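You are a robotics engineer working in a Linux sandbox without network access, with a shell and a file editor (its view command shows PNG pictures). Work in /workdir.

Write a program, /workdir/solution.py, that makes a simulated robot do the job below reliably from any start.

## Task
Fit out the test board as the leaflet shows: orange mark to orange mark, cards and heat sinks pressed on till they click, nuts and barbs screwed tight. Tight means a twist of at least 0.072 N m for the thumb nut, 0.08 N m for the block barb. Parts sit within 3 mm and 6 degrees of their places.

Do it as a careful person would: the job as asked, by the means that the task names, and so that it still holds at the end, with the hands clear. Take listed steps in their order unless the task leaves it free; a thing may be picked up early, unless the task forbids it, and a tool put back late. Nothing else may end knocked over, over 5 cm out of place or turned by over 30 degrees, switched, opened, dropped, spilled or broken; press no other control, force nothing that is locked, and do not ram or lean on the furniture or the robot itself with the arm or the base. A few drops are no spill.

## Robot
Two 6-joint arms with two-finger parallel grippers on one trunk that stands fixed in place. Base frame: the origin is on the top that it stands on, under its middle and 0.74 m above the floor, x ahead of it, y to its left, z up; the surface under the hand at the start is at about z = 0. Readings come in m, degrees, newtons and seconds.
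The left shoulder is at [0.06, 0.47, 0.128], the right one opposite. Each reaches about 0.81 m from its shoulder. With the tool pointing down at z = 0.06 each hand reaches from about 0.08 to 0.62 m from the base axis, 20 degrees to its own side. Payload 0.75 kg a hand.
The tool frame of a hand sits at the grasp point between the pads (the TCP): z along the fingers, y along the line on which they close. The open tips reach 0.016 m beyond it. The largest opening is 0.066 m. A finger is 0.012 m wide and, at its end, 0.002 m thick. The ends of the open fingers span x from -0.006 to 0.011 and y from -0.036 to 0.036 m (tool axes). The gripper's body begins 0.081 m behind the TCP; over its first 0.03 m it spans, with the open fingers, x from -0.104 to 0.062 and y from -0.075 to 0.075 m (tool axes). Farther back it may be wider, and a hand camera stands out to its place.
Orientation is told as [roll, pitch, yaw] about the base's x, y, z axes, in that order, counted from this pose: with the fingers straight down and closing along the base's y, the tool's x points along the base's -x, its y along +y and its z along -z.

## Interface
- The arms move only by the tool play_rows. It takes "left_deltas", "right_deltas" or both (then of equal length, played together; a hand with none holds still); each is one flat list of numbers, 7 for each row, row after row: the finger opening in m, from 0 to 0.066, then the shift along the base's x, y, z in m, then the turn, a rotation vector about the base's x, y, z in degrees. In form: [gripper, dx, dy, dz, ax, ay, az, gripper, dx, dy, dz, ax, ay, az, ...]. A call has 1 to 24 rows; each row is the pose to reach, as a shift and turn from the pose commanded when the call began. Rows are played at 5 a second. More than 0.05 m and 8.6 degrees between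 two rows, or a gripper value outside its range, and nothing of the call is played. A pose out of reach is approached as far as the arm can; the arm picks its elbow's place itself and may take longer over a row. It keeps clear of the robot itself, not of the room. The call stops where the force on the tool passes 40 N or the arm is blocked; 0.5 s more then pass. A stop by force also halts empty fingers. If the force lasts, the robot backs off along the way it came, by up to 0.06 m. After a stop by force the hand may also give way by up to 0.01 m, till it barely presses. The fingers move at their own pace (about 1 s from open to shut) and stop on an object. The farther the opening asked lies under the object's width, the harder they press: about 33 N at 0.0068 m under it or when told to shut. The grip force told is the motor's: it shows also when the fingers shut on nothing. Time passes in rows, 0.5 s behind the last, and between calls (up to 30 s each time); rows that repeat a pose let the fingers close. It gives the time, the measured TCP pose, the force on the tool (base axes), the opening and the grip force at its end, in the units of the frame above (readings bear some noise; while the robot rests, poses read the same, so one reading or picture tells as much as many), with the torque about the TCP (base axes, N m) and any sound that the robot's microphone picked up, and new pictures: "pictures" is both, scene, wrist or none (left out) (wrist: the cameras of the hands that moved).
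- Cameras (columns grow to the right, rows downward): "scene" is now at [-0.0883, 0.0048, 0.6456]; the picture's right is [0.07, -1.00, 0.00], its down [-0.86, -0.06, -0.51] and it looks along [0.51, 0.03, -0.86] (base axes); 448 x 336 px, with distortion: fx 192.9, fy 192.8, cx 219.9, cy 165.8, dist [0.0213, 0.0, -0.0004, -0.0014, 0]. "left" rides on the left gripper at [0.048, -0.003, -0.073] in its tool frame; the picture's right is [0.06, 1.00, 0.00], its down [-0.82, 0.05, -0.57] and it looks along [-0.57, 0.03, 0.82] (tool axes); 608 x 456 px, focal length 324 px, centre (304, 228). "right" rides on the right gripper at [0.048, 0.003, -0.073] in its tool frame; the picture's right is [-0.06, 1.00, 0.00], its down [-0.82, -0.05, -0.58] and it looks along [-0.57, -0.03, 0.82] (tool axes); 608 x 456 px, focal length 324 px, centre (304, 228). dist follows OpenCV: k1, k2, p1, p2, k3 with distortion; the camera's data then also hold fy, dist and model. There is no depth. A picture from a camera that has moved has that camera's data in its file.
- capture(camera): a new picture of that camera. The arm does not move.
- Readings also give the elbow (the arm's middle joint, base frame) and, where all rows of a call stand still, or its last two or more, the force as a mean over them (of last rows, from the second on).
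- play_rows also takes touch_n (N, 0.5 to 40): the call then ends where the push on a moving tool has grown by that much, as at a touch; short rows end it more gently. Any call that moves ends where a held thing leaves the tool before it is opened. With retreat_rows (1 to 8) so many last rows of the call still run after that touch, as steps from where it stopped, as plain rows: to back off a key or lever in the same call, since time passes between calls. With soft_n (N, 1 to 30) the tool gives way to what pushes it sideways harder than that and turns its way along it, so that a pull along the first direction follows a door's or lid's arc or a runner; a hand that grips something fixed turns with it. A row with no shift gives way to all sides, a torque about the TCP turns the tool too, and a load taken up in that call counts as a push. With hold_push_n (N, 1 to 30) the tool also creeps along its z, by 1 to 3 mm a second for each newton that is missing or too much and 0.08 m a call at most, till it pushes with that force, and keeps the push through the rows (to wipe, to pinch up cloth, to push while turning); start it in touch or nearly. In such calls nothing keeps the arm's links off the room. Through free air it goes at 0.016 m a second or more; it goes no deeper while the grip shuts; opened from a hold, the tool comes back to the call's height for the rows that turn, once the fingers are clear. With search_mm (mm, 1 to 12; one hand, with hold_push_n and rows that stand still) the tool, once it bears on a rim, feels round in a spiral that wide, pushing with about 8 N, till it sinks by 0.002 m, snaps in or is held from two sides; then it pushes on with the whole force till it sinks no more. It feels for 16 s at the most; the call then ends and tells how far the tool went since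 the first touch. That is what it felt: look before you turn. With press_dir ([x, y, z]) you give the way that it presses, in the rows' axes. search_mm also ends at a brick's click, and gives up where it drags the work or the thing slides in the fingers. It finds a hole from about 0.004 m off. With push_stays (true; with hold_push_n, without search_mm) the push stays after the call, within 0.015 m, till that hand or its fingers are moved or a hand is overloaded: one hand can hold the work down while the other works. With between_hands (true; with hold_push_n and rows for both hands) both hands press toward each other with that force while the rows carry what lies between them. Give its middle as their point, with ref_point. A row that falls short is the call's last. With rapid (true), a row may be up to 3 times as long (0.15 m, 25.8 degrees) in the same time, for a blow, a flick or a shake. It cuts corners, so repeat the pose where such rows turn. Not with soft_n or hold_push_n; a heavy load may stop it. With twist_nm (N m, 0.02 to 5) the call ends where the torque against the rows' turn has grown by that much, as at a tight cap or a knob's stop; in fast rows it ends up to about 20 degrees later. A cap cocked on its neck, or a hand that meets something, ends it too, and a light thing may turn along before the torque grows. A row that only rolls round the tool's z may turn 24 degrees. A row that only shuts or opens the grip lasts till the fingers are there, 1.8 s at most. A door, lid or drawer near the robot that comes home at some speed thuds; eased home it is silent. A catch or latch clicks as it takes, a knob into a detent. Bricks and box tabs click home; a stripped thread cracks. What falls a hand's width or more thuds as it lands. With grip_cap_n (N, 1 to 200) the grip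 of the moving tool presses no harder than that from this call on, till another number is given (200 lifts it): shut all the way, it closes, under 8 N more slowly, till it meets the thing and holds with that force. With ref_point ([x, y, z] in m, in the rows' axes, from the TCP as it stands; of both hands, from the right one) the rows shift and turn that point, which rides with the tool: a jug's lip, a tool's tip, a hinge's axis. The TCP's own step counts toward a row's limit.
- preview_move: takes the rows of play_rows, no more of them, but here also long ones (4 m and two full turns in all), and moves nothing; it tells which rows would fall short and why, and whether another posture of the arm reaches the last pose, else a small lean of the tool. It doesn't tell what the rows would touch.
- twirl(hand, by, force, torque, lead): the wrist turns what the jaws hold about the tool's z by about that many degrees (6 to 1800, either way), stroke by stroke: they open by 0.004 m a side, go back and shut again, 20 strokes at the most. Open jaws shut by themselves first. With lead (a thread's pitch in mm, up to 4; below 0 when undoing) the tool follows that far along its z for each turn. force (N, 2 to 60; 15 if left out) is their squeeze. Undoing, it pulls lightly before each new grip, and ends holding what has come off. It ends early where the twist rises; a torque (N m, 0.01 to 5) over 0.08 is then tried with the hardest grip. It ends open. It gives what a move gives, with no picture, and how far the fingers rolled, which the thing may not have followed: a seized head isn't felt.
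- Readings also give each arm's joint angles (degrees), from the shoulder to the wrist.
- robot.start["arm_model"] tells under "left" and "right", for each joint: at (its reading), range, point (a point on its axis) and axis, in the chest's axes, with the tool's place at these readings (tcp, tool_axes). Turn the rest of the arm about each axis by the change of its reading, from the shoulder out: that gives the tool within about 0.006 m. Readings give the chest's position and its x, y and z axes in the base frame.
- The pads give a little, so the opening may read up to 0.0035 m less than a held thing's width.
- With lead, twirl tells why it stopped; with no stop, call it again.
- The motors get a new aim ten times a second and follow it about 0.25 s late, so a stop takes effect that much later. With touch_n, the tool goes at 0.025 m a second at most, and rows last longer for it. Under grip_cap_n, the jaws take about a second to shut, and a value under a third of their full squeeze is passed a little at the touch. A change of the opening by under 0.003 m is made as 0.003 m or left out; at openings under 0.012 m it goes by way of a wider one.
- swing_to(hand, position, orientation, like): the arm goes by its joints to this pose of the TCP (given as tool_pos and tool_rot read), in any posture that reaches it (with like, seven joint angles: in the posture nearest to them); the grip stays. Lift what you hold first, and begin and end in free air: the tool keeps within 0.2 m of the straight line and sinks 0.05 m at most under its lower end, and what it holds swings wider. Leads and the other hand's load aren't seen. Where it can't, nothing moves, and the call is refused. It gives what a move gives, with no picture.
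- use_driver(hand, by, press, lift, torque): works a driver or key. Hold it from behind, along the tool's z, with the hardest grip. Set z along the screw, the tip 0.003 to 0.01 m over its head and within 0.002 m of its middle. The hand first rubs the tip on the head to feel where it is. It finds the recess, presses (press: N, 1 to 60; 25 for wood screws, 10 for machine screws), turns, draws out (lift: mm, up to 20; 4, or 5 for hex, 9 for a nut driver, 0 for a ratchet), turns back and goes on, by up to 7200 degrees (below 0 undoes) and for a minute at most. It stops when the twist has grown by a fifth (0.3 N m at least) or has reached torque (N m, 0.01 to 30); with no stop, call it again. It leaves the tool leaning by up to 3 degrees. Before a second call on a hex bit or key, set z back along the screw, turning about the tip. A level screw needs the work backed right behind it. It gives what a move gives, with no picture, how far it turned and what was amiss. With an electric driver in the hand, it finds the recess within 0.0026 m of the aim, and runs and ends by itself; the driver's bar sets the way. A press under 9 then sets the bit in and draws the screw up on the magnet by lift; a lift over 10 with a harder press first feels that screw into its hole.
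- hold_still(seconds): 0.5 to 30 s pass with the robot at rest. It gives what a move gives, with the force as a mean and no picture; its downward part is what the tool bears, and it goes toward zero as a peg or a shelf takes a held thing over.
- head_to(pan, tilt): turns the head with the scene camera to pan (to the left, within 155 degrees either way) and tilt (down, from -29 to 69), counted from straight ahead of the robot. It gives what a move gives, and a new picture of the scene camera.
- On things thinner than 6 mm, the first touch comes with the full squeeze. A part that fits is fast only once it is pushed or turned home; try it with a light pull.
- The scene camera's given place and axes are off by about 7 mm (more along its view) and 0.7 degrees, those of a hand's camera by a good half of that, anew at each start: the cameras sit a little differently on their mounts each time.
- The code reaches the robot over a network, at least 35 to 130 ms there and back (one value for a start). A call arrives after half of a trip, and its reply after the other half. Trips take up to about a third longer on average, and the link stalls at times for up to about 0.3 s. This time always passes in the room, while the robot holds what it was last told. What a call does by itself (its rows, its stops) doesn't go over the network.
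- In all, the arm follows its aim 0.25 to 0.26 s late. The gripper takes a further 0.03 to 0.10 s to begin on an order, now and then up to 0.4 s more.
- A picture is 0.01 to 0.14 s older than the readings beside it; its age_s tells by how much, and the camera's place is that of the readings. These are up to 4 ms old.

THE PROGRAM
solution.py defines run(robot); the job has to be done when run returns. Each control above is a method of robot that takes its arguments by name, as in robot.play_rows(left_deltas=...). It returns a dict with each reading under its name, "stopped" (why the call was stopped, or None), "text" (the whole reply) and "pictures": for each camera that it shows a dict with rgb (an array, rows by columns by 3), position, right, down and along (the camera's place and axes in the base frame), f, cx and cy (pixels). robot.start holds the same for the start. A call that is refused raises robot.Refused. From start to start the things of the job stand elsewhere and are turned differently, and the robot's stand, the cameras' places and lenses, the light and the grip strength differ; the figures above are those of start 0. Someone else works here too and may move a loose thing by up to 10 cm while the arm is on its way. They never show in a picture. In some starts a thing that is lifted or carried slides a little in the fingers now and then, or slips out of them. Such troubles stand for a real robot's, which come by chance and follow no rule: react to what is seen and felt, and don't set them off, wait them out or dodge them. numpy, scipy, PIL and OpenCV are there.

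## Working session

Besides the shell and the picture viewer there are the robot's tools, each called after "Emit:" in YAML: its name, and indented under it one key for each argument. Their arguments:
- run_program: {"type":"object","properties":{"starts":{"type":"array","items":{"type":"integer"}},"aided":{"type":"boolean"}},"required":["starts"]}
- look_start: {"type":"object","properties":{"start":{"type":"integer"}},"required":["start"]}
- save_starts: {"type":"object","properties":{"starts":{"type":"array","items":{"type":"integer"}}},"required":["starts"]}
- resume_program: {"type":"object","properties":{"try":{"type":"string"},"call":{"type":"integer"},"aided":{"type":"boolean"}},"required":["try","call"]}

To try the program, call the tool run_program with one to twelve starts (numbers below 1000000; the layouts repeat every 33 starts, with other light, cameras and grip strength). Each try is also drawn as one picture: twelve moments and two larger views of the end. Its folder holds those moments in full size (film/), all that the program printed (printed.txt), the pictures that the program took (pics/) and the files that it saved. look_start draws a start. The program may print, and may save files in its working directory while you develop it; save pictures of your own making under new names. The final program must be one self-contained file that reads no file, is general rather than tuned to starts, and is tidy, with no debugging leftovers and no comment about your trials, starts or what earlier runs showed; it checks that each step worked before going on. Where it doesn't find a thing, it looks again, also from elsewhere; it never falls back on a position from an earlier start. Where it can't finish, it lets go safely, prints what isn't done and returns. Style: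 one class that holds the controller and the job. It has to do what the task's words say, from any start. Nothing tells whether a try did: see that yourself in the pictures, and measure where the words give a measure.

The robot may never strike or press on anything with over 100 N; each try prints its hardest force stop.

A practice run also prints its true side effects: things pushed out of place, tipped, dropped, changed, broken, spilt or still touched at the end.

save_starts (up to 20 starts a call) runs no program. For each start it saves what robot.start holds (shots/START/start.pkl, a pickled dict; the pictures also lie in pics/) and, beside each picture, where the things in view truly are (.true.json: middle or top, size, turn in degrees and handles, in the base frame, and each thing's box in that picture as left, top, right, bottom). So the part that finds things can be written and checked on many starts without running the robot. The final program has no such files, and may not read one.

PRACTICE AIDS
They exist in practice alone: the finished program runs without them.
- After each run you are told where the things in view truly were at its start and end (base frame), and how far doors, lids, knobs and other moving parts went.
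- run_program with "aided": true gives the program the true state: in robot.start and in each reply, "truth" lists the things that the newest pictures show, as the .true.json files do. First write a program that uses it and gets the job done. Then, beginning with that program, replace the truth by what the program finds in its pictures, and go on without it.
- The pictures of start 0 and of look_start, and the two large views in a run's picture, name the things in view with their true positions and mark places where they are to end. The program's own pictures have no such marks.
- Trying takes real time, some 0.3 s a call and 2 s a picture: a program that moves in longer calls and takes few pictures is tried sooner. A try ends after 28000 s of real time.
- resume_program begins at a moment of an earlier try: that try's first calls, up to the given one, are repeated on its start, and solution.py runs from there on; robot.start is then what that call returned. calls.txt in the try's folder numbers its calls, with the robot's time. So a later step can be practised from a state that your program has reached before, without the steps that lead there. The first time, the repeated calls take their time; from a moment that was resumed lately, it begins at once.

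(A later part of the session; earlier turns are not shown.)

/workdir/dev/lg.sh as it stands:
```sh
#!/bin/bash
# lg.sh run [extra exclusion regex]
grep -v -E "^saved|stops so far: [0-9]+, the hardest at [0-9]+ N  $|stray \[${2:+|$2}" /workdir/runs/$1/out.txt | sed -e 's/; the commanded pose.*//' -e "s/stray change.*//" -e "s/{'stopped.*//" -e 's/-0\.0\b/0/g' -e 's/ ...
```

Emit:
run_program:
  starts: [35,38,53,56,41,47,36,46,48,62]
  aided: true

```text
start 35: the program ran to its end; ended at 2469 s after 1557 calls; force stops 0; side effects: none; picture: runs/028_start35/film.png
truly, at the start (base frame, m): processor middle [0.273, -0.123, 0.013], turned -5.0 degrees; water block middle [0.489, -0.164, 0.014], turned -174.0 degrees; mounting spring middle [0.39, -0.092, 0.009], turned -159.0 degrees; mounting spring middle [0.494, -0.006, 0.009], turned -179.0 degrees; narrow heat sink middle [0.123, 0.197, 0.007], turned -39.0 degrees; long heat sink middle [0.421, 0.567, 0.007], turned 4.0 degrees; square heat sink middle [0.06, 0.333, 0.008], turned -31.0 degrees; thumb nut middle [0.266, -0.199, 0.012], turned -7.0 degrees; thumb nut middle [0.478, 0.171, 0.008], turned -171.0 degrees; thumb nut middle [0.151, -0.018, 0.008], turned 137.0 degrees; thumb nut middle [0.198, -0.285, 0.008], turned 100.0 degrees; block barb middle [0.164, 0.028, 0.01], turned -4.0 degrees; block barb middle [0.47, -0.063, 0.01], turned -35.0 degrees; memory stick middle [0.295, 0.408, 0.022], turned -90.0 degrees; memory stick middle [0.295, 0.376, 0.022], turned -90.0 degrees; memory stick middle [0.295, 0.344, 0.022], turned 90.0 degrees
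truly, at the end (base frame, m): water block middle [0.304, 0.126, 0.036], turned -90.0 degrees; mounting spring middle [0.347, 0.164, 0.038], turned 173.0 degrees; narrow heat sink middle [0.235, 0.125, 0.027], turned -90.0 degrees; long heat sink middle [0.395, 0.17, 0.023], turned -90.0 degrees; square heat sink middle [0.395, 0.077, 0.024], turned -90.0 degrees; thumb nut middle [0.259, 0.085, 0.055], turned 71.0 degrees; thumb nut middle [0.259, 0.165, 0.055], turned -8.0 degrees; thumb nut middle [0.347, 0.165, 0.055], turned 22.0 degrees; thumb nut middle [0.347, 0.085, 0.055], turned 81.0 degrees; block barb middle [0.304, 0.148, 0.06], turned -31.0 degrees; block barb middle [0.304, 0.104, 0.06], turned 164.0 degrees; memory stick middle [0.303, 0.227, 0.036], turned -90.0 degrees; memory stick middle [0.303, 0.023, 0.035], turned -90.0 degrees; memory stick middle [0.303, 0.047, 0.035], turned -90.0 degrees; memory stick middle [0.303, 0.202, 0.035], turned -90.0 degrees; graphics card middle [0.429, 0.135, 0.049], turned -90.0 degrees

start 38: the program ran to its end; ended at 2328 s after 1454 calls; force stops 0; side effects: none; picture: runs/028_start38/film.png
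truly, at the start (base frame, m): processor middle [0.304, -0.239, 0.01], turned -19.0 degrees; water block middle [0.531, -0.348, 0.014], turned 150.0 degrees; mounting spring middle [0.303, -0.372, 0.013], turned -177.0 degrees; mounting spring middle [0.164, -0.292, 0.009], turned -139.0 degrees; narrow heat sink middle [0.084, 0.248, 0.007], turned -48.0 degrees; long heat sink middle [0.075, 0.126, 0.007], turned -60.0 degrees; square heat sink middle [0.51, 0.285, 0.008], turned -3.0 degrees; thumb nut middle [0.474, 0.138, 0.008], turned 17.0 degrees; thumb nut middle [0.354, -0.236, 0.012], turned 1.0 degrees; thumb nut middle [0.17, -0.215, 0.008], turned 121.0 degrees; thumb nut middle [0.076, -0.296, 0.008], turned 57.0 degrees; block barb middle [0.451, -0.234, 0.01], turned 4.0 degrees; block barb middle [0.116, -0.191, 0.01], turned 78.0 degrees; memory stick middle [0.295, 0.258, 0.022], turned -90.0 degrees; memory stick middle [0.295, 0.226, 0.022], turned -90.0 degrees; memory stick middle [0.295, 0.194, 0.022], turned 90.0 degrees
truly, at the end (base frame, m): water block middle [0.302, -0.024, 0.036], turned -90.0 degrees; mounting spring middle [0.347, 0.016, 0.038], turned -180.0 degrees; mounting spring middle [0.346, -0.065, 0.038], turned -154.0 degrees; narrow heat sink middle [0.235, -0.025, 0.027], turned 90.0 degrees; long heat sink middle [0.395, 0.02, 0.023], turned -90.0 degrees; square heat sink middle [0.395, -0.073, 0.024], turned -90.0 degrees; thumb nut middle [0.347, 0.015, 0.055], turned 67.0 degrees; thumb nut middle [0.259, -0.065, 0.055], turned 155.0 degrees; thumb nut middle [0.347, -0.065, 0.055], turned -81.0 degrees; thumb nut middle [0.259, 0.015, 0.055], turned -86.0 degrees; block barb middle [0.302, -0.046, 0.06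], turned -53.0 degrees; block barb middle [0.303, -0.002, 0.06], turned -80.0 degrees; memory stick middle [0.303, -0.127, 0.035], turned -90.0 degrees; memory stick middle [0.303, 0.053, 0.035], turned -90.0 degrees; memory stick middle [0.303, -0.103, 0.035], turned -90.0 degrees; memory stick middle [0.303, 0.077, 0.035], turned -90.0 degrees

start 53: the program ran to its end; ended at 2550 s after 1556 calls; force stops 1, the hardest at 40 N; side effects: none; picture: runs/028_start53/film.png
truly, at the start (base frame, m): processor middle [0.244, -0.208, 0.013], turned 3.0 degrees; water block middle [0.495, -0.258, 0.014], turned -91.0 degrees; mounting spring middle [0.292, -0.222, 0.013], turned -61.0 degrees; mounting spring middle [0.164, -0.286, 0.009], turned -177.0 degrees; mounting spring middle [0.454, -0.142, 0.009], turned 28.0 degrees; narrow heat sink middle [0.221, 0.44, 0.007], turned 67.0 degrees; long heat sink middle [0.096, 0.309, 0.007], turned 11.0 degrees; square heat sink middle [0.313, 0.433, 0.008], turned 51.0 degrees; thumb nut middle [0.166, -0.009, 0.008], turned -46.0 degrees; thumb nut middle [0.082, -0.163, 0.008], turned 91.0 degrees; thumb nut middle [0.317, -0.137, 0.008], turned 93.0 degrees; thumb nut middle [0.201, -0.138, 0.008], turned 78.0 degrees; block barb middle [0.086, -0.071, 0.01], turned 167.0 degrees; block barb middle [0.404, -0.17, 0.01], turned 64.0 degrees; memory stick middle [0.295, 0.308, 0.022], turned -90.0 degrees; memory stick middle [0.295, 0.276, 0.022], turned -90.0 degrees
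truly, at the end (base frame, m): water block middle [0.304, 0.026, 0.036], turned 90.0 degrees; narrow heat sink middle [0.235, 0.025, 0.027], turned -90.0 degrees; long heat sink middle [0.395, 0.07, 0.023], turned -90.0 degrees; square heat sink middle [0.395, -0.023, 0.024], turned 90.0 degrees; thumb nut middle [0.166, -0.009, 0.008], turned -46.0 degrees; thumb nut middle [0.347, -0.015, 0.055], turned -36.0 degrees; thumb nut middle [0.259, -0.015, 0.055], turned -140.0 degrees; block barb middle [0.304, 0.004, 0.06], turned 11.0 degrees; block barb middle [0.304, 0.048, 0.06], turned 155.0 degrees; memory stick middle [0.303, -0.077, 0.035], turned -90.0 degrees; memory stick middle [0.303, 0.127, 0.035], turned -90.0 degrees; memory stick middle [0.303, 0.103, 0.035], turned -90.0 degrees; memory stick middle [0.303, -0.053, 0.035], turned -90.0 degrees; graphics card middle [0.429, 0.035, 0.049], turned -90.0 degrees; gold bent tube middle [0.322, -0.541, 0.041], turned -27.0 degrees; green bent tube middle [0.331, -0.493, 0.04], turned -18.0 degrees

start 56: the program ran to its end; ended at 2800 s after 1717 calls; force stops 3, the hardest at 40 N; side effects: graphics card is still touched; picture: runs/028_start56/film.png
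truly, at the start (base frame, m): processor middle [0.289, -0.031, 0.01], turned -2.0 degrees; water block middle [0.485, -0.074, 0.014], turned -4.0 degrees; mounting spring middle [0.299, 0.097, 0.014], turned 75.0 degrees; mounting spring middle [0.137, 0.187, 0.009], turned -77.0 degrees; mounting spring middle [0.18, 0.131, 0.009], turned -105.0 degrees; narrow heat sink middle [0.134, 0.584, 0.007], turned -52.0 degrees; long heat sink middle [0.347, 0.582, 0.007], turned 34.0 degrees; square heat sink middle [0.137, 0.274, 0.008], turned 78.0 degrees; thumb nut middle [0.491, 0.111, 0.008], turned -93.0 degrees; thumb nut middle [0.338, 0.068, 0.008], turned 128.0 degrees; thumb nut middle [0.158, 0.093, 0.008], turned -120.0 degrees; thumb nut middle [0.447, 0.016, 0.008], turned -101.0 degrees; block barb middle [0.404, -0.039, 0.01], turned -13.0 degrees; block barb middle [0.155, 0.018, 0.01], turned 20.0 degrees; memory stick middle [0.295, 0.508, 0.022], turned -90.0 degrees; memory stick middle [0.295, 0.476, 0.022], turned -90.0 degrees
truly, at the end (base frame, m): water block middle [0.303, 0.224, 0.036], turned 90.0 degrees; mounting spring middle [0.347, 0.265, 0.038], turned -164.0 degrees; mounting spring middle [0.347, 0.185, 0.038], turned -76.0 degrees; narrow heat sink middle [0.235, 0.225, 0.027], turned -90.0 degrees; long heat sink middle [0.395, 0.27, 0.023], turned 90.0 degrees; square heat sink middle [0.395, 0.177, 0.024], turned -90.0 degrees; thumb nut middle [0.259, 0.265, 0.055], turned 41.0 degrees; thumb nut middle [0.347, 0.265, 0.055], turned -90.0 degrees; thumb nut middle [0.259, 0.185, 0.055], turned -148.0 degrees; thumb nut middle [0.347, 0.185, 0.055], turned -52.0 degrees; block barb middle [0.303, 0.202, 0.06], turned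 -89.0 degrees; block barb middle [0.303, 0.246, 0.06], turned -152.0 degrees; memory stick middle [0.303, 0.303, 0.036], turned -90.0 degrees; memory stick middle [0.303, 0.327, 0.035], turned -90.0 degrees; memory stick middle [0.303, 0.123, 0.035], turned -90.0 degrees; memory stick middle [0.303, 0.147, 0.035], turned -90.0 degrees

start 41: the program ran to its end; ended at 2591 s after 1589 calls; force stops 0; side effects: none; picture: runs/028_start41/film.png
truly, at the start (base frame, m): processor middle [0.194, -0.167, 0.015], turned 7.0 degrees; water block middle [0.472, -0.218, 0.014], turned 105.0 degrees; mounting spring middle [0.428, 0.018, 0.009], turned -64.0 degrees; mounting spring middle [0.413, -0.074, 0.009], turned -28.0 degrees; narrow heat sink middle [0.099, 0.143, 0.007], turned -33.0 degrees; long heat sink middle [0.351, 0.531, 0.007], turned 28.0 degrees; square heat sink middle [0.468, 0.354, 0.008], turned 167.0 degrees; thumb nut middle [0.359, -0.09, 0.008], turned 127.0 degrees; thumb nut middle [0.076, -0.063, 0.008], turned 24.0 degrees; thumb nut middle [0.298, -0.087, 0.008], turned 87.0 degrees; thumb nut middle [0.296, -0.227, 0.012], turned 118.0 degrees; block barb middle [0.095, -0.142, 0.01], turned -62.0 degrees; block barb middle [0.071, 0.062, 0.01], turned 1.0 degrees; memory stick middle [0.245, 0.358, 0.022], turned -90.0 degrees; memory stick middle [0.245, 0.326, 0.022], turned -90.0 degrees; memory stick middle [0.245, 0.294, 0.022], turned 90.0 degrees
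truly, at the end (base frame, m): water block middle [0.253, 0.076, 0.036], turned -90.0 degrees; mounting spring middle [0.297, 0.116, 0.038], turned -55.0 degrees; mounting spring middle [0.297, 0.036, 0.038], turned -161.0 degrees; mounting spring middle [0.209, 0.036, 0.038], turned 114.0 degrees; mounting spring middle [0.209, 0.115, 0.038], turned -98.0 degrees; narrow heat sink middle [0.185, 0.075, 0.027], turned -90.0 degrees; long heat sink middle [0.345, 0.12, 0.023], turned -90.0 degrees; square heat sink middle [0.345, 0.027, 0.024], turned -90.0 degrees; thumb nut middle [0.209, 0.115, 0.055], turned -32.0 degrees; thumb nut middle [0.297, 0.115, 0.055], turned -122.0 degrees; thumb nut middle [0.209, 0.035, 0.055], turned -83.0 degrees; thumb nut middle [0.297, 0.035, 0.055], turned -23.0 degrees; block barb middle [0.253, 0.054, 0.06], turned 25.0 degrees; block barb middle [-0.018, 0.094, 0.01], turned -130.0 degrees; memory stick middle [0.253, -0.028, 0.035], turned -90.0 degrees; memory stick middle [0.253, -0.003, 0.035], turned -90.0 degrees

start 47: the program ran to its end; ended at 2250 s after 1412 calls; force stops 0; side effects: none; picture: runs/028_start47/film.png
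truly, at the start (base frame, m): processor middle [0.322, -0.175, 0.011], turned -6.0 degrees; water block middle [0.425, -0.262, 0.014], turned 109.0 degrees; mounting spring middle [0.057, -0.116, 0.009], turned -55.0 degrees; mounting spring middle [0.48, -0.128, 0.009], turned -31.0 degrees; narrow heat sink middle [0.144, 0.284, 0.007], turned -166.0 degrees; long heat sink middle [0.527, 0.44, 0.007], turned -132.0 degrees; square heat sink middle [0.353, 0.469, 0.008], turned 99.0 degrees; thumb nut middle [0.127, -0.114, 0.008], turned 22.0 degrees; thumb nut middle [0.043, -0.214, 0.008], turned -180.0 degrees; thumb nut middle [0.329, -0.119, 0.008], turned 169.0 degrees; thumb nut middle [0.294, -0.268, 0.012], turned -147.0 degrees; block barb middle [0.405, -0.139, 0.01], turned 156.0 degrees; block barb middle [0.177, -0.327, 0.01], turned 54.0 degrees; memory stick middle [0.295, 0.308, 0.022], turned -90.0 degrees; memory stick middle [0.295, 0.276, 0.022], turned -90.0 degrees; memory stick middle [0.295, 0.244, 0.022], turned 90.0 degrees
truly, at the end (base frame, m): water block middle [0.303, 0.026, 0.036], turned -90.0 degrees; mounting spring middle [0.347, -0.015, 0.038], turned -42.0 degrees; narrow heat sink middle [0.235, 0.025, 0.027], turned -90.0 degrees; long heat sink middle [0.395, 0.07, 0.023], turned 90.0 degrees; square heat sink middle [0.395, -0.023, 0.024], turned -90.0 degrees; thumb nut middle [0.347, 0.065, 0.055], turned -109.0 degrees; thumb nut middle [0.259, 0.065, 0.055], turned 70.0 degrees; thumb nut middle [0.347, -0.015, 0.055], turned -123.0 degrees; thumb nut middle [0.259, -0.015, 0.055], turned -78.0 degrees; block barb middle [0.303, 0.004, 0.06], turned 20.0 degrees; block barb middle [0.303, 0.048, 0.06],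 turned 10.0 degrees; memory stick middle [0.303, -0.053, 0.035], turned -90.0 degrees; memory stick middle [0.303, 0.127, 0.035], turned -90.0 degrees; memory stick middle [0.303, 0.103, 0.035], turned -90.0 degrees; memory stick middle [0.303, -0.077, 0.035], turned -90.0 degrees; graphics card middle [0.429, 0.035, 0.049], turned -90.0 degrees

start 36: the program ran to its end; ended at 1420 s after 859 calls; force stops 0; side effects: none; picture: runs/028_start36/film.png
truly, at the start (base frame, m): processor middle [0.237, -0.187, 0.011], turned 2.0 degrees; water block middle [0.48, -0.287, 0.014], turned 85.0 degrees; mounting spring middle [0.368, -0.2, 0.009], turned -132.0 degrees; mounting spring middle [0.339, -0.122, 0.006], turned 175.0 degrees; narrow heat sink middle [0.078, 0.125, 0.007], turned -176.0 degrees; long heat sink middle [0.037, 0.264, 0.007], turned -130.0 degrees; square heat sink middle [0.478, 0.309, 0.008], turned -157.0 degrees; thumb nut middle [0.091, -0.067, 0.008], turned -62.0 degrees; thumb nut middle [0.422, -0.183, 0.008], turned -101.0 degrees; thumb nut middle [0.141, -0.336, 0.008], turned -36.0 degrees; thumb nut middle [0.038, -0.172, 0.008], turned 0.0 degrees; block barb middle [0.041, -0.126, 0.01], turned -163.0 degrees; block barb middle [0.065, 0.07, 0.01], turned -92.0 degrees; memory stick middle [0.245, 0.308, 0.022], turned -90.0 degrees; memory stick middle [0.245, 0.276, 0.022], turned -90.0 degrees; memory stick middle [0.245, 0.244, 0.022], turned 90.0 degrees
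truly, at the end (base frame, m): water block middle [0.253, 0.025, 0.036], turned -90.0 degrees; narrow heat sink middle [0.185, 0.025, 0.027], turned 90.0 degrees; long heat sink middle [0.345, 0.07, 0.023], turned 90.0 degrees; square heat sink middle [0.345, -0.023, 0.024], turned 90.0 degrees; thumb nut middle [0.091, -0.067, 0.008], turned -62.0 degrees; thumb nut middle [0.141, -0.336, 0.008], turned -36.0 degrees; thumb nut middle [0.038, -0.172, 0.008], turned 0.0 degrees; block barb middle [0.041, -0.126, 0.01], turned -163.0 degrees; block barb middle [0.065, 0.07, 0.01], turned -92.0 degrees; memory stick middle [0.245, 0.308, 0.022], turned -90.0 degrees; memory stick middle [0.245, 0.276, 0.022], turned -90.0 degrees; memory stick middle [0.245, 0.244, 0.022], turned 90.0 degrees; memory stick middle [0.245, 0.212, 0.022], turned -90.0 degrees; graphics card middle [0.383, 0.486, 0.008], turned -47.0 degrees; gold bent tube middle [0.272, -0.541, 0.041], turned -27.0 degrees; green bent tube middle [0.281, -0.493, 0.04], turned -18.0 degrees

start 46: the program ran to its end; ended at 2223 s after 1450 calls; force stops 0; side effects: none; picture: runs/028_start46/film.png
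truly, at the start (base frame, m): processor middle [0.242, -0.232, 0.012], turned 15.0 degrees; water block middle [0.433, -0.231, 0.014], turned -82.0 degrees; mounting spring middle [0.108, -0.083, 0.009], turned 137.0 degrees; mounting spring middle [0.109, -0.038, 0.009], turned 141.0 degrees; mounting spring middle [0.159, -0.286, 0.009], turned -53.0 degrees; mounting spring middle [0.331, -0.137, 0.009], turned 112.0 degrees; narrow heat sink middle [0.303, 0.423, 0.007], turned -81.0 degrees; long heat sink middle [0.491, 0.154, 0.007], turned -94.0 degrees; square heat sink middle [0.028, 0.234, 0.008], turned -46.0 degrees; thumb nut middle [0.474, -0.137, 0.008], turned 153.0 degrees; thumb nut middle [0.388, -0.13, 0.008], turned 63.0 degrees; thumb nut middle [0.323, -0.188, 0.012], turned 77.0 degrees; thumb nut middle [0.179, 0.022, 0.008], turned 58.0 degrees; block barb middle [0.147, -0.051, 0.01], turned -70.0 degrees; block barb middle [0.491, -0.077, 0.01], turned 152.0 degrees; memory stick middle [0.295, 0.308, 0.022], turned -90.0 degrees
truly, at the end (base frame, m): water block middle [0.303, 0.026, 0.036], turned 90.0 degrees; mounting spring middle [0.347, -0.015, 0.038], turned 161.0 degrees; narrow heat sink middle [0.235, 0.025, 0.027], turned -90.0 degrees; long heat sink middle [0.395, 0.07, 0.023], turned -90.0 degrees; square heat sink middle [0.395, -0.023, 0.024], turned 90.0 degrees; thumb nut middle [0.259, 0.065, 0.055], turned -33.0 degrees; thumb nut middle [0.259, -0.015, 0.055], turned -76.0 degrees; thumb nut middle [0.347, -0.015, 0.055], turned -166.0 degrees; thumb nut middle [0.347, 0.065, 0.055], turned 109.0 degrees; block barb middle [0.303, 0.004, 0.06], turned -161.0 degrees; block barb middle [0.303, 0.048, 0.06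], turned 155.0 degrees; memory stick middle [0.303, -0.077, 0.035], turned -90.0 degrees; memory stick middle [0.303, 0.127, 0.036], turned -90.0 degrees; memory stick middle [0.303, 0.103, 0.035], turned -90.0 degrees; memory stick middle [0.303, -0.053, 0.035], turned -90.0 degrees; graphics card middle [0.429, 0.035, 0.049], turned -90.0 degrees

start 48: the program ran to its end; ended at 885 s after 557 calls; force stops 0; side effects: none; picture: runs/028_start48/film.png
truly, at the start (base frame, m): processor middle [0.285, -0.183, 0.011], turned 4.0 degrees; water block middle [0.574, -0.284, 0.014], turned 154.0 degrees; mounting spring middle [0.401, -0.182, 0.009], turned -13.0 degrees; mounting spring middle [0.058, -0.251, 0.009], turned 4.0 degrees; mounting spring middle [0.134, -0.112, 0.009], turned -12.0 degrees; mounting spring middle [0.115, -0.37, 0.009], turned -155.0 degrees; narrow heat sink middle [0.196, 0.416, 0.007], turned 100.0 degrees; long heat sink middle [0.517, 0.464, 0.007], turned 6.0 degrees; square heat sink middle [0.117, 0.321, 0.008], turned -38.0 degrees; thumb nut middle [0.442, -0.209, 0.008], turned 88.0 degrees; thumb nut middle [0.387, -0.256, 0.008], turned -115.0 degrees; thumb nut middle [0.326, -0.277, 0.012], turned 98.0 degrees; thumb nut middle [0.384, -0.134, 0.008], turned -174.0 degrees; block barb middle [0.027, -0.102, 0.01], turned -62.0 degrees; block barb middle [0.128, -0.229, 0.01], turned -68.0 degrees; memory stick middle [0.295, 0.308, 0.022], turned -90.0 degrees
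truly, at the end (base frame, m): processor middle [0.303, 0.025, 0.02], turned -90.0 degrees; water block middle [0.303, 0.026, 0.036], turned -90.0 degrees; mounting spring middle [0.115, -0.37, 0.009], turned -155.0 degrees; narrow heat sink middle [0.235, 0.025, 0.027], turned -90.0 degrees; long heat sink middle [0.395, 0.07, 0.023], turned -90.0 degrees; square heat sink middle [0.395, -0.023, 0.024], turned 90.0 degrees; thumb nut middle [0.442, -0.209, 0.008], turned 88.0 degrees; thumb nut middle [0.387, -0.256, 0.008], turned -115.0 degrees; thumb nut middle [0.326, -0.277, 0.012], turned 98.0 degrees; thumb nut middle [0.384, -0.134, 0.008], turned -174.0 degrees; block barb middle [0.027, -0.102, 0.01], turned -62.0 degrees; block barb middle [0.128, -0.229, 0.01], turned -68.0 degrees; memory stick middle [0.295, 0.308, 0.022], turned -90.0 degrees; memory stick middle [0.295, 0.276, 0.022], turned -90.0 degrees; memory stick middle [0.295, 0.244, 0.022], turned 90.0 degrees; memory stick middle [0.295, 0.212, 0.022], turned -90.0 degrees

start 62: the program ran to its end; ended at 2174 s after 1327 calls; force stops 0; side effects: none; picture: runs/028_start62/film.png
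truly, at the start (base frame, m): processor middle [0.253, -0.167, 0.01], turned -5.0 degrees; water block middle [0.393, -0.213, 0.014], turned -93.0 degrees; mounting spring middle [0.403, -0.091, 0.009], turned -19.0 degrees; mounting spring middle [0.362, -0.079, 0.006], turned -179.0 degrees; narrow heat sink middle [0.038, 0.121, 0.007], turned 104.0 degrees; long heat sink middle [0.234, 0.516, 0.007], turned 126.0 degrees; square heat sink middle [0.479, 0.513, 0.008], turned -146.0 degrees; thumb nut middle [0.432, 0.052, 0.008], turned -26.0 degrees; thumb nut middle [0.203, -0.227, 0.012], turned 62.0 degrees; thumb nut middle [0.422, -0.013, 0.008], turned 137.0 degrees; thumb nut middle [0.272, -0.072, 0.008], turned 103.0 degrees; block barb middle [0.086, -0.151, 0.01], turned 38.0 degrees; block barb middle [0.088, -0.093, 0.01], turned 149.0 degrees; memory stick middle [0.245, 0.358, 0.022], turned -90.0 degrees; memory stick middle [0.245, 0.326, 0.022], turned -90.0 degrees; memory stick middle [0.245, 0.294, 0.022], turned 90.0 degrees
truly, at the end (base frame, m): water block middle [0.253, 0.074, 0.036], turned -90.0 degrees; mounting spring middle [0.209, 0.114, 0.038], turned 60.0 degrees; narrow heat sink middle [0.185, 0.075, 0.027], turned -90.0 degrees; long heat sink middle [0.345, 0.12, 0.023], turned 90.0 degrees; square heat sink middle [0.345, 0.027, 0.024], turned 90.0 degrees; thumb nut middle [0.209, 0.035, 0.055], turned 66.0 degrees; thumb nut middle [0.209, 0.115, 0.055], turned -31.0 degrees; thumb nut middle [0.297, 0.035, 0.055], turned 162.0 degrees; block barb middle [0.253, 0.096, 0.06], turned -115.0 degrees; block barb middle [0.253, 0.052, 0.06], turned -55.0 degrees; memory stick middle [0.245, 0.358, 0.022], turned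 -90.0 degrees; memory stick middle [0.245, 0.326, 0.022], turned -90.0 degrees; memory stick middle [0.245, 0.294, 0.022], turned 90.0 degrees; memory stick middle [0.245, 0.262, 0.022], turned -90.0 degrees; graphics card middle [0.377, 0.335, 0.036], turned -90.0 degrees; gold bent tube middle [0.272, -0.491, 0.041], turned -27.0 degrees
```

```bash
cd /workdir; for d in runs/028_*; do echo "#### $d"; grep -E "^Setback|GAVE UP|^LEFT|Traceback|Error|^missing|IMPROV|search " $d/out.txt | cut -c1-160 | uniq -c; done
```

```text
#### runs/028_start35
      1 missing [] t None
      1 Setback: the fingers do not get around the processor.
      2 Setback: the fingers missed the processor.
      1 Setback: the square heat sink is not where it was.
      1      search square heat sink [-243.  208.    8.]
      2 Setback: no grasp gets the square heat sink fitted.
      1      take square heat sink left IMPROVISED skew 19 span 40 lean 44 w 32 fits False
      1      take narrow heat sink left IMPROVISED skew 0 span 22 lean 35 w 20 fits False
      1 Setback: the fingers do not get around the narrow heat sink.
      1      take narrow heat sink left IMPROVISED skew 0 span 22 lean 21 w 20 fits False
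      1 Setback: no clear way for the right arm.
      1      take block barb left IMPROVISED skew 1 span 20 lean 41 w 19.6 fits False
      1 LEFT []
#### runs/028_start36
      1 missing [('mounting spring', 1)] t None
      1      take long heat sink left IMPROVISED skew 8 span 24 lean 24 w 22 fits False
      1      take narrow heat sink left IMPROVISED skew 0 span 22 lean 30 w 20 fits False
      1      take narrow heat sink left IMPROVISED skew 1 span 22 lean 27 w 20 fits False
      9 Setback: the fingers do not get around the narrow heat sink.
      1      take narrow heat sink left IMPROVISED skew 0 span 50 lean 36 w 48 fits False
      1 Setback: no clear way for the left arm.
      1      search mounting spring [0. 0. 0.]
      1 Traceback (most recent call last):
      1     if s.limit and (s.t>s.limit or s.t-s.t_add>s.patience): raise TimeoutError('guard')
      1 TimeoutError: guard
#### runs/028_start38
      1 missing [] t None
      1      take narrow heat sink left IMPROVISED skew 0 span 50 lean 26 w 48 fits False
      1 Setback: no clear way for the left arm.
      1      take long heat sink right IMPROVISED skew 17 span 28 lean 51 w 22 fits False
      1 Setback: the long heat sink has shifted in the fingers.
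      1      take narrow heat sink left IMPROVISED skew 3 span 22 lean 40 w 20 fits False
      1 LEFT []
#### runs/028_start41
      1 missing [('block barb', 1)] t None
      1      take narrow heat sink left IMPROVISED skew 1 span 50 lean 37 w 48 fits False
      1 Setback: the fingers do not get around the narrow heat sink.
      1      take mounting spring left IMPROVISED skew 1 span 12 lean 15 w 12 fits False
      1      take thumb nut left IMPROVISED skew 0 span 18 lean 42 w 17.6 fits False
      1      search block barb [0. 0. 0.]
     16 Setback: no grasp gets the block barb fitted.
      1 GAVE UP the block barb does not get fitted
      1 Setback: the memory stick is not where it was.
      1      search memory stick [ -8. 187.  22.]
      1 LEFT [('block barb', 1)]
#### runs/028_start46
      1 missing [] t None
      1      take square heat sink left IMPROVISED skew 3 span 44 lean 35 w 32 fits False
      1      take narrow heat sink left IMPROVISED skew 1 span 22 lean 18 w 20 fits False
      1      take narrow heat sink left IMPROVISED skew 0 span 22 lean 27 w 20 fits False
      1 Setback: the fingers do not get around the narrow heat sink.
      1      take narrow heat sink left IMPROVISED skew 0 span 22 lean 15 w 20 fits False
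      1      take narrow heat sink left IMPROVISED skew 0 span 22 lean 31 w 20 fits False
      1 LEFT []
#### runs/028_start47
      1 missing [] t None
      1      take graphics card left IMPROVISED skew 1 span 52 lean 34 w 50.0 fits False
      1      take block barb right IMPROVISED skew 2 span 20 lean 40 w 19.6 fits False
      1 LEFT []
#### runs/028_start48
      1 missing [] t None
      2 Setback: the mounting spring is not where it was.
      1      search mounting spring [  99. -207.    9.]
     16 Setback: no grasp gets the mounting spring fitted.
      1 GAVE UP the mounting spring does not get fitted
      1 LEFT [('mounting spring', 1), ('thumb nut', 4), ('block barb', 2), ('memory stick', 4), ('graphics card', 1)]
#### runs/028_start53
      1 missing [] t None
      1      take graphics card left IMPROVISED skew 7 span 54 lean 25 w 50.0 fits False
      1 Setback: stopped in row 8 (left hand): the held thing left the tool; the commanded pose is now the measured one.
      1      take graphics card left IMPROVISED skew 2 span 52 lean 29 w 50.0 fits False
      1      take long heat sink left IMPROVISED skew 7 span 26 lean 30 w 22 fits False
      1 Setback: stopped in row 4 (right hand): the force on the tool passed its limit at 40 N (the readings are from after the stop); the commanded pose is now the mea
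      1 Setback: the thumb nut is not home.
      1 Setback: the thumb nut is not where it was.
      1      search thumb nut [-44.  40.  59.]
     13 Setback: no grasp gets the thumb nut fitted.
      1 GAVE UP the thumb nut does not get fitted
     16 Setback: no grasp gets the thumb nut fitted.
      1 GAVE UP the thumb nut does not get fitted
      1 LEFT [('thumb nut', 2)]
#### runs/028_start56
      1 missing [('block barb', 1)] t None
      1      take narrow heat sink left IMPROVISED skew 1 span 50 lean 32 w 48 fits False
     10 Setback: no clear way for the left arm.
      1 Setback: stopped in row 5 (left hand): the force on the tool passed its limit at 40 N (the readings are from after the stop); the commanded pose is now the meas
      2 Setback: stopped in row 4 (left hand): the force on the tool passed its limit at 40 N (the readings are from after the stop); the commanded pose is now the meas
      1 Setback: the thumb nut does not go in.
      1 Setback: the thumb nut is not where it was.
      1      search thumb nut [ 143. -209.    8.]
      1      take thumb nut right IMPROVISED skew 1 span 18 lean 36 w 16.0 fits False
      1 Setback: the block barb is not where it was.
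      1      search block barb [ 101. -264.   10.]
      1 Traceback (most recent call last):
      1     if s.limit and (s.t>s.limit or s.t-s.t_add>s.patience): raise TimeoutError('guard')
      1 TimeoutError: guard
#### runs/028_start62
      1 missing [] t None
      1 Setback: the fingers do not get around the thumb nut.
      1      take block barb right IMPROVISED skew 0 span 20 lean 34 w 19.6 fits False
      1      take block barb left IMPROVISED skew 18 span 22 lean 53 w 19.6 fits False
      1 Setback: the block barb has slipped out.
      1 Setback: the block barb is not where it was.
      1      search block barb [-167. -226.   11.]
      1      take block barb left IMPROVISED skew 0 span 30 lean 26 w 29.0 fits False
      1      take block barb left IMPROVISED skew 0 span 30 lean 30 w 29.0 fits False
      1 Traceback (most recent call last):
      1     if s.limit and (s.t>s.limit or s.t-s.t_add>s.patience): raise TimeoutError('guard')
      1 TimeoutError: guard
```

```bash
cd /workdir; for d in runs/028_*; do echo "$d $(stat -c %y $(ls -tr $d/w/*.png | head -1) | cut -c12-19) $(stat -c %y $d/out.txt | cut -c12-19) $(tail -n 1 $d/out.txt)"; done; df -h /workdir | tail -1
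```

```text
runs/028_start35 17:50:35 19:16:53 saved state.pkl 1557 calls 5191 s real 168.7 s cpu, t 2468.6
runs/028_start36 17:50:05 18:36:37 saved state.pkl 859 calls 2806 s real 268.7 s cpu, t 1420.4
runs/028_start38 17:50:05 19:13:52 saved state.pkl 1454 calls 5042 s real 145.1 s cpu, t 2328.1
runs/028_start41 17:50:37 19:21:54 saved state.pkl 1589 calls 5491 s real 320.3 s cpu, t 2590.7
runs/028_start46 17:50:05 19:11:08 saved state.pkl 1450 calls 4877 s real 141.9 s cpu, t 2222.9
runs/028_start47 17:50:34 19:11:26 saved state.pkl 1412 calls 4866 s real 154.4 s cpu, t 2250.1
runs/028_start48 17:50:05 18:19:10 saved state.pkl 557 calls 1760 s real 159.4 s cpu, t 884.8
runs/028_start53 17:50:37 19:19:31 saved state.pkl 1556 calls 5348 s real 325.0 s cpu, t 2549.6
runs/028_start56 17:51:09 19:30:40 saved state.pkl 1717 calls 5983 s real 288.4 s cpu, t 2800.4
runs/028_start62 17:51:14 19:10:31 saved state.pkl 1327 calls 4773 s real 192.9 s cpu, t 2174.2
/dev/vda        252G  9.3G   72G  12% /
```

```bash
cd /workdir; dev/lg.sh 028_start48 'spiral|press|stroke' | sed -n '/===== mounting/,$p' | head -120
```

```text
===== mounting spring t 501.2
 333 examined 0.33 [0 0 0.2 | 0 0 0] 0.00 right mounting spring at [ 98.8 -207.2 9. ] up [-0. 0. 1.] true [ 116. -259. 9.] yaw -23.0 tilt 0 0.69 0.51 0.26
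 take mounting spring right 32 lean 0 w 12 fits True
 336 stand-off [0.3 -0.1 0 | 0 0.2 0] 0.03 
Setback: the mounting spring is not where it was.
 343 not found mounting spring at [ 98.8 -207.2 9. ] up [-0. 0. 1.] true [ 116. -259. 9.] yaw -23.0 tilt 0 0.32 0.33 0.09
Setback: the mounting spring is not where it was.
 search mounting spring [ 99. -207. 9.]
 358 doubtful True mounting spring at [ 116.6 -258.5 9. ] up [0. 0. 1.] true [ 116. -259. 9.] yaw -23.0 tilt 0 1.11 0.81 0.32
 362 examined 0.48 [0 0 0 | 0 0 0] 0.00 right mounting spring at [ 116.2 -258.7 9. ] up [ 0. -0. 1.] true [ 116. -259. 9.] yaw -23.0 tilt 0 0.94 0.81 0.26
 take mounting spring right 15 lean 0 w 12 fits True
 365 stand-off [-0.2 0.1 0 | -1.1 0.9 0] 0.45 
 367 arrived [1.1 0 -0.2 | -0.1 -0.2 -0.1] 
 368 settled [0.2 -0.3 -0.2 | -0.2 0.1 -0.2] 
 370 closed -1.20 32.60 
 372 other [-0.3 0 0.7 | -0.1 0.2 0.5] 1.00 0.97 0.43 0.42 
 372 grip [-0.4 -0.1 -0.2 | -0.7 -3.8 -0.1] 0.42 [-0.2 -0.1 0.1 | -0.7 -3.5 -0.1] False 
 374 other [-0.7 0.1 1.5 | -0.2 0.5 0.6] 0.41 0.39 0.41 0.39 
 374 grip [-0.1 0 0 | -0.2 -0.3 -0.1] 0.39 [-0.3 -0.1 0 | -0.9 -3.8 -0.2] False 
 376 other [-1.9 -0.2 4.5 | 1.9 5.8 0.4] 0.41 0.42 0.41 0.42 
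 376 grip [0 0 0 | 0.1 -0.2 -0.1] 0.42 [-0.4 -0.2 0 | -0.7 -3.9 -0.3] False 
 378 aimed [0.6 0.3 27.0 | -0.4 -0.1 1.6] 
 379 dipped [0.8 0.6 22.4 | -0.8 0.2 1.6] [-1.9 -3.1 0.8] 
 381 lowered [0 -0.7 1.0 | -1.6 0.8 1.3] [ 1.5 1.9 10.6] 
 381 lodged 0.99 
 390 verified [-0.2 0.1 0.9 | 2.1 -3.2 -0.1] 0.50 proud 0.90 mounting spring at [ 43.8 -39.9 39.3] up [0.06 0.04 1. ] true [ 43. -40. 39.] yaw -24.0 tilt 0 
===== mounting spring t 602.0
 394 examined 0.51 [0 0 0.2 | 0 0 0] 1.70 right mounting spring at [-245.1 -276.2 9. ] up [0. 0. 1.] true [-245. -276. 9.] yaw 4.0 tilt 0 0.98 0.83 0.35
 take mounting spring right 132 lean 20 w 12 fits True
 397 stand-off [0.4 0.1 0 | 0.1 0.3 0.1] 0.61 
 399 arrived [0.8 -0.1 -0.5 | 0 -0.2 -0.2] 
 399 settled [0.8 -0.1 -0.5 | 0 -0.2 -0.2] 
 401 closed -1.00 33.20 
 403 other [1.5 0.1 -1.8 | -0.1 3.4 0.7] 1.35 1.30 0.60 0.67 
 403 grip [0.4 0 0.2 | 0.1 -2.7 -0.1] 0.67 [-0.6 0 0.5 | 0.1 -2.9 -0.1] False 
 405 other [-0.1 0.1 -1.2 | 0.3 -3.8 -1.3] 0.63 0.62 0.63 0.62 
 405 grip [-0.2 0.1 -0.1 | -0.5 -0.4 -0.2] 0.62 [-0.8 0 0.3 | -0.4 -3.3 -0.2] False 
 407 other [0.4 0 -0.7 | 0 0 0.2] 0.67 0.64 0.67 0.64 
 407 grip [0 0 0 | -0.1 -0.1 -0.1] 0.64 [-0.8 0 0.3 | -0.5 -3.4 -0.3] False 
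 411 aimed [1.0 1.3 26.0 | -0.7 -0.3 1.3] 
 412 dipped [1.1 1.8 24.5 | -0.5 -0.1 0.9] [ 0.9 0.5 10.5] 
 417 lowered [0.3 0.1 -0.2 | -1.5 -0.5 1.8] [-0.8 -5.2 9.2] 
 417 lodged -0.19 
 426 verified [0.5 0.5 0.3 | -0.3 1.3 0.1] 0.61 proud 0.28 mounting spring at [44.5 40.5 38.7] up [-0. -0.02 1. ] true [45. 40. 39.] yaw -54.0 tilt 0 
===== mounting spring t 661.8
 430 examined 0.47 [0 0 -0.4 | 0 0 0] 1.53 right mounting spring at [-168.9 -136.6 9. ] up [0. 0. 1.] true [-169. -137. 9.] yaw -12.0 tilt 0 0.95 0.82 0.27
 take mounting spring right 133 lean 20 w 12 fits True
 433 stand-off [0.3 -0.2 0 | 0 0.5 0] 0.72 
 435 arrived [-0.7 -0.5 -1.2 | -0.2 0 -0.2] 
 436 settled [-0.7 -0.1 0 | 0 0.1 0] 
 438 closed -0.80 33.10 
 440 other [1.0 -0.2 -2.2 | 1.3 0.4 1.0] 1.36 1.40 0.56 0.68 
 440 grip [-0.2 0 0 | 0.1 -2.6 0] 0.68 [0.5 0 0.2 | 0.1 -2.5 0] False 
 442 other [-0.3 0 0.6 | 0.3 0.3 -0.7] 0.59 0.66 0.59 0.66 
 442 grip [0 0 0 | -0.3 -0.1 -0.2] 0.66 [0.5 0 0.2 | -0.2 -2.5 -0.2] False 
 444 other [0.3 0.1 -2.9 | 0.9 -6.9 -2.1] 0.48 0.69 0.48 0.69 
 444 grip [0 0 0 | 0 0 -0.1] 0.69 [0.6 0 0.2 | -0.2 -2.5 -0.3] False 
 446 aimed [0.4 0.8 27.4 | 0.2 0.3 0.3] 
 447 dipped [0.3 -0.1 18.6 | -0.4 0.6 0.3] [0.2 0.7 1.7] 
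 448 lowered [0 0.1 0.5 | -0.2 0.7 0.1] [-1.6 -3.5 7.5] 
 448 lodged 0.47 
 457 verified [-0.8 0.4 0 | 0.3 -0.7 -0.1] 0.54 proud 0.03 mounting spring at [-44.8 -39.6 38.4] up [0.01 0.01 1. ] true [-45. -40. 39.] yaw 13.0 tilt 0 
===== mounting spring t 708.9
 461 examined 0.57 [0 0 0.1 | 0 0 0] inf left mounting spring at [-188.1 -395.2 9. ] up [0. 0. 1.] true [-188. -395. 9.] yaw -155.0 tilt 0 1.01 0.74 0.35
Setback: no grasp gets the mounting spring fitted.
 467 examined 0.54 [0 0 -0.1 | 0 0 0] inf left mounting spring at [-188.1 -395.2 9. ] up [0. 0. 1.] true [-188. -395. 9.] yaw -155.0 tilt 0 1.03 0.69 0.26
Setback: no grasp gets the mounting spring fitted.
 473 examined 0.60 [0 0 0.5 | 0 0 0] inf left mounting spring at [-188.1 -395. 9. ] up [0. 0. 1.] true [-188. -395. 9.] yaw -155.0 tilt 0 1.05 0.68 0.30
Setback: no grasp gets the mounting spring fitted.
 479 examined 0.57 [0 0 0.3 | 0 0 0] inf left mounting spring at [-188. -394.9 9. ] up [0. 0. 1.] true [-188. -395. 9.] yaw -155.0 tilt 0 1.06 0.67 0.39
Setback: no grasp gets the mounting spring fitted.
 485 examined 0.58 [0 0 0.5 | 0 0 0] inf left mounting spring at [-188.1 -394.9 9. ] up [0. 0. 1.] true [-188. -395. 9.] yaw -155.0 tilt 0 1.08 0.70 0.32
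Setback: no grasp gets the mounting spring fitted.
 491 examined 0.54 [0 0 0.3 | 0 0 0] inf left mounting spring at [-188.2 -395. 9. ] up [0. 0. 1.] true [-188. -395. 9.] yaw -155.0 tilt 0 1.03 0.73 0.29
Setback: no grasp gets the mounting spring fitted.
 497 examined 0.59 [0 0 0.9 | 0 0 0] inf left mounting spring at [-187.9 -394.9 9. ] up [ 0. -0. 1.] true [-188. -395. 9.] yaw -155.0 tilt 0 1.10 0.69 0.34
Setback: no grasp gets the mounting spring fitted.
 503 examined 0.57 [0 0 0.7 | 0 0 0] inf left mounting spring at [-188.1 -394.9 9. ] up [0. 0. 1.] true [-188. -395. 9.] yaw -155.0 tilt 0 1.05 0.73 0.27
Setback: no grasp gets the mounting spring fitted.
 509 examined 0.56 [0 0 0.2 | 0 0 0] inf left mounting spring at [-188.2 -395. 9. ] up [0. 0. 1.] true [-188. -395. 9.] yaw -155.0 tilt 0 1.01 0.75 0.36
Setback: no grasp gets the mounting spring fitted.
 515 examined 0.60 [0 0 0.2 | 0 0 0] inf left mounting spring at [-188.2 -395. 9. ] up [0. 0. 1.] true [-188. -395. 9.] yaw -155.0 tilt 0 1.07 0.75 0.25
Setback: no grasp gets the mounting spring fitted.
 521 examined 0.50 [0 0 0.1 | 0 0 0] inf left mounting spring at [-188.1 -395.1 9. ] up [ 0. -0. 1.] true [-188. -395. 9.] yaw -155.0 tilt 0 0.95 0.67 0.30
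Setback: no grasp gets the mounting spring fitted.
 527 examined 0.49 [0 0 0.2 | 0 0 0] inf left mounting spring at [-188. -394.9 9. ] up [0. 0. 1.] true [-188. -395. 9.] yaw -155.0 tilt 0 0.92 0.67 0.31
Setback: no grasp gets the mounting spring fitted.
 533 examined 0.56 [0 0 -0.1 | 0 0 0] inf left mounting spring at [-188.1 -394.9 9. ] up [0. 0. 1.] true [-188. -395. 9.] yaw -155.0 tilt 0 1.03 0.77 0.29
Setback: no grasp gets the mounting spring fitted.
 539 examined 0.53 [0 0 0.4 | 0 0 0] inf left mounting spring at [-188. -395. 9.] up [0. 0. 1.] true [-188. -395. 9.] yaw -155.0 tilt 0 1.01 0.71 0.26
Setback: no grasp gets the mounting spring fitted.
 544 play_rows right hand out of reach, approached as far as the arm can: row 2 (row 2: the arm would meet the robot's body; short by 0.005 m and 4.0 degrees) 
 547 examined 0.55 [0 0 0.7 | 0 0 0] inf left mounting spring at [-188.1 -394.8 9. ] up [0. 0. 1.] true [-188. -395. 9.] yaw -155.0 tilt 0 1.02 0.69 0.29
Setback: no grasp gets the mounting spring fitted.
 554 examined 0.58 [0 0 0 | 0 0 0] inf left mounting spring at [-189.4 -396.3 8.3] up [-0.12 -0.11 0.99] true [-188. -395. 9.] yaw -155.0 tilt 0 1.02 0.63 0.28
Setback: no grasp gets the mounting spring fitted.
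GAVE UP the mounting spring does not get fitted
LEFT [('mounting spring', 1), ('thumb nut', 4), ('block barb', 2), ('memory stick', 4), ('graphics card', 1)]
```

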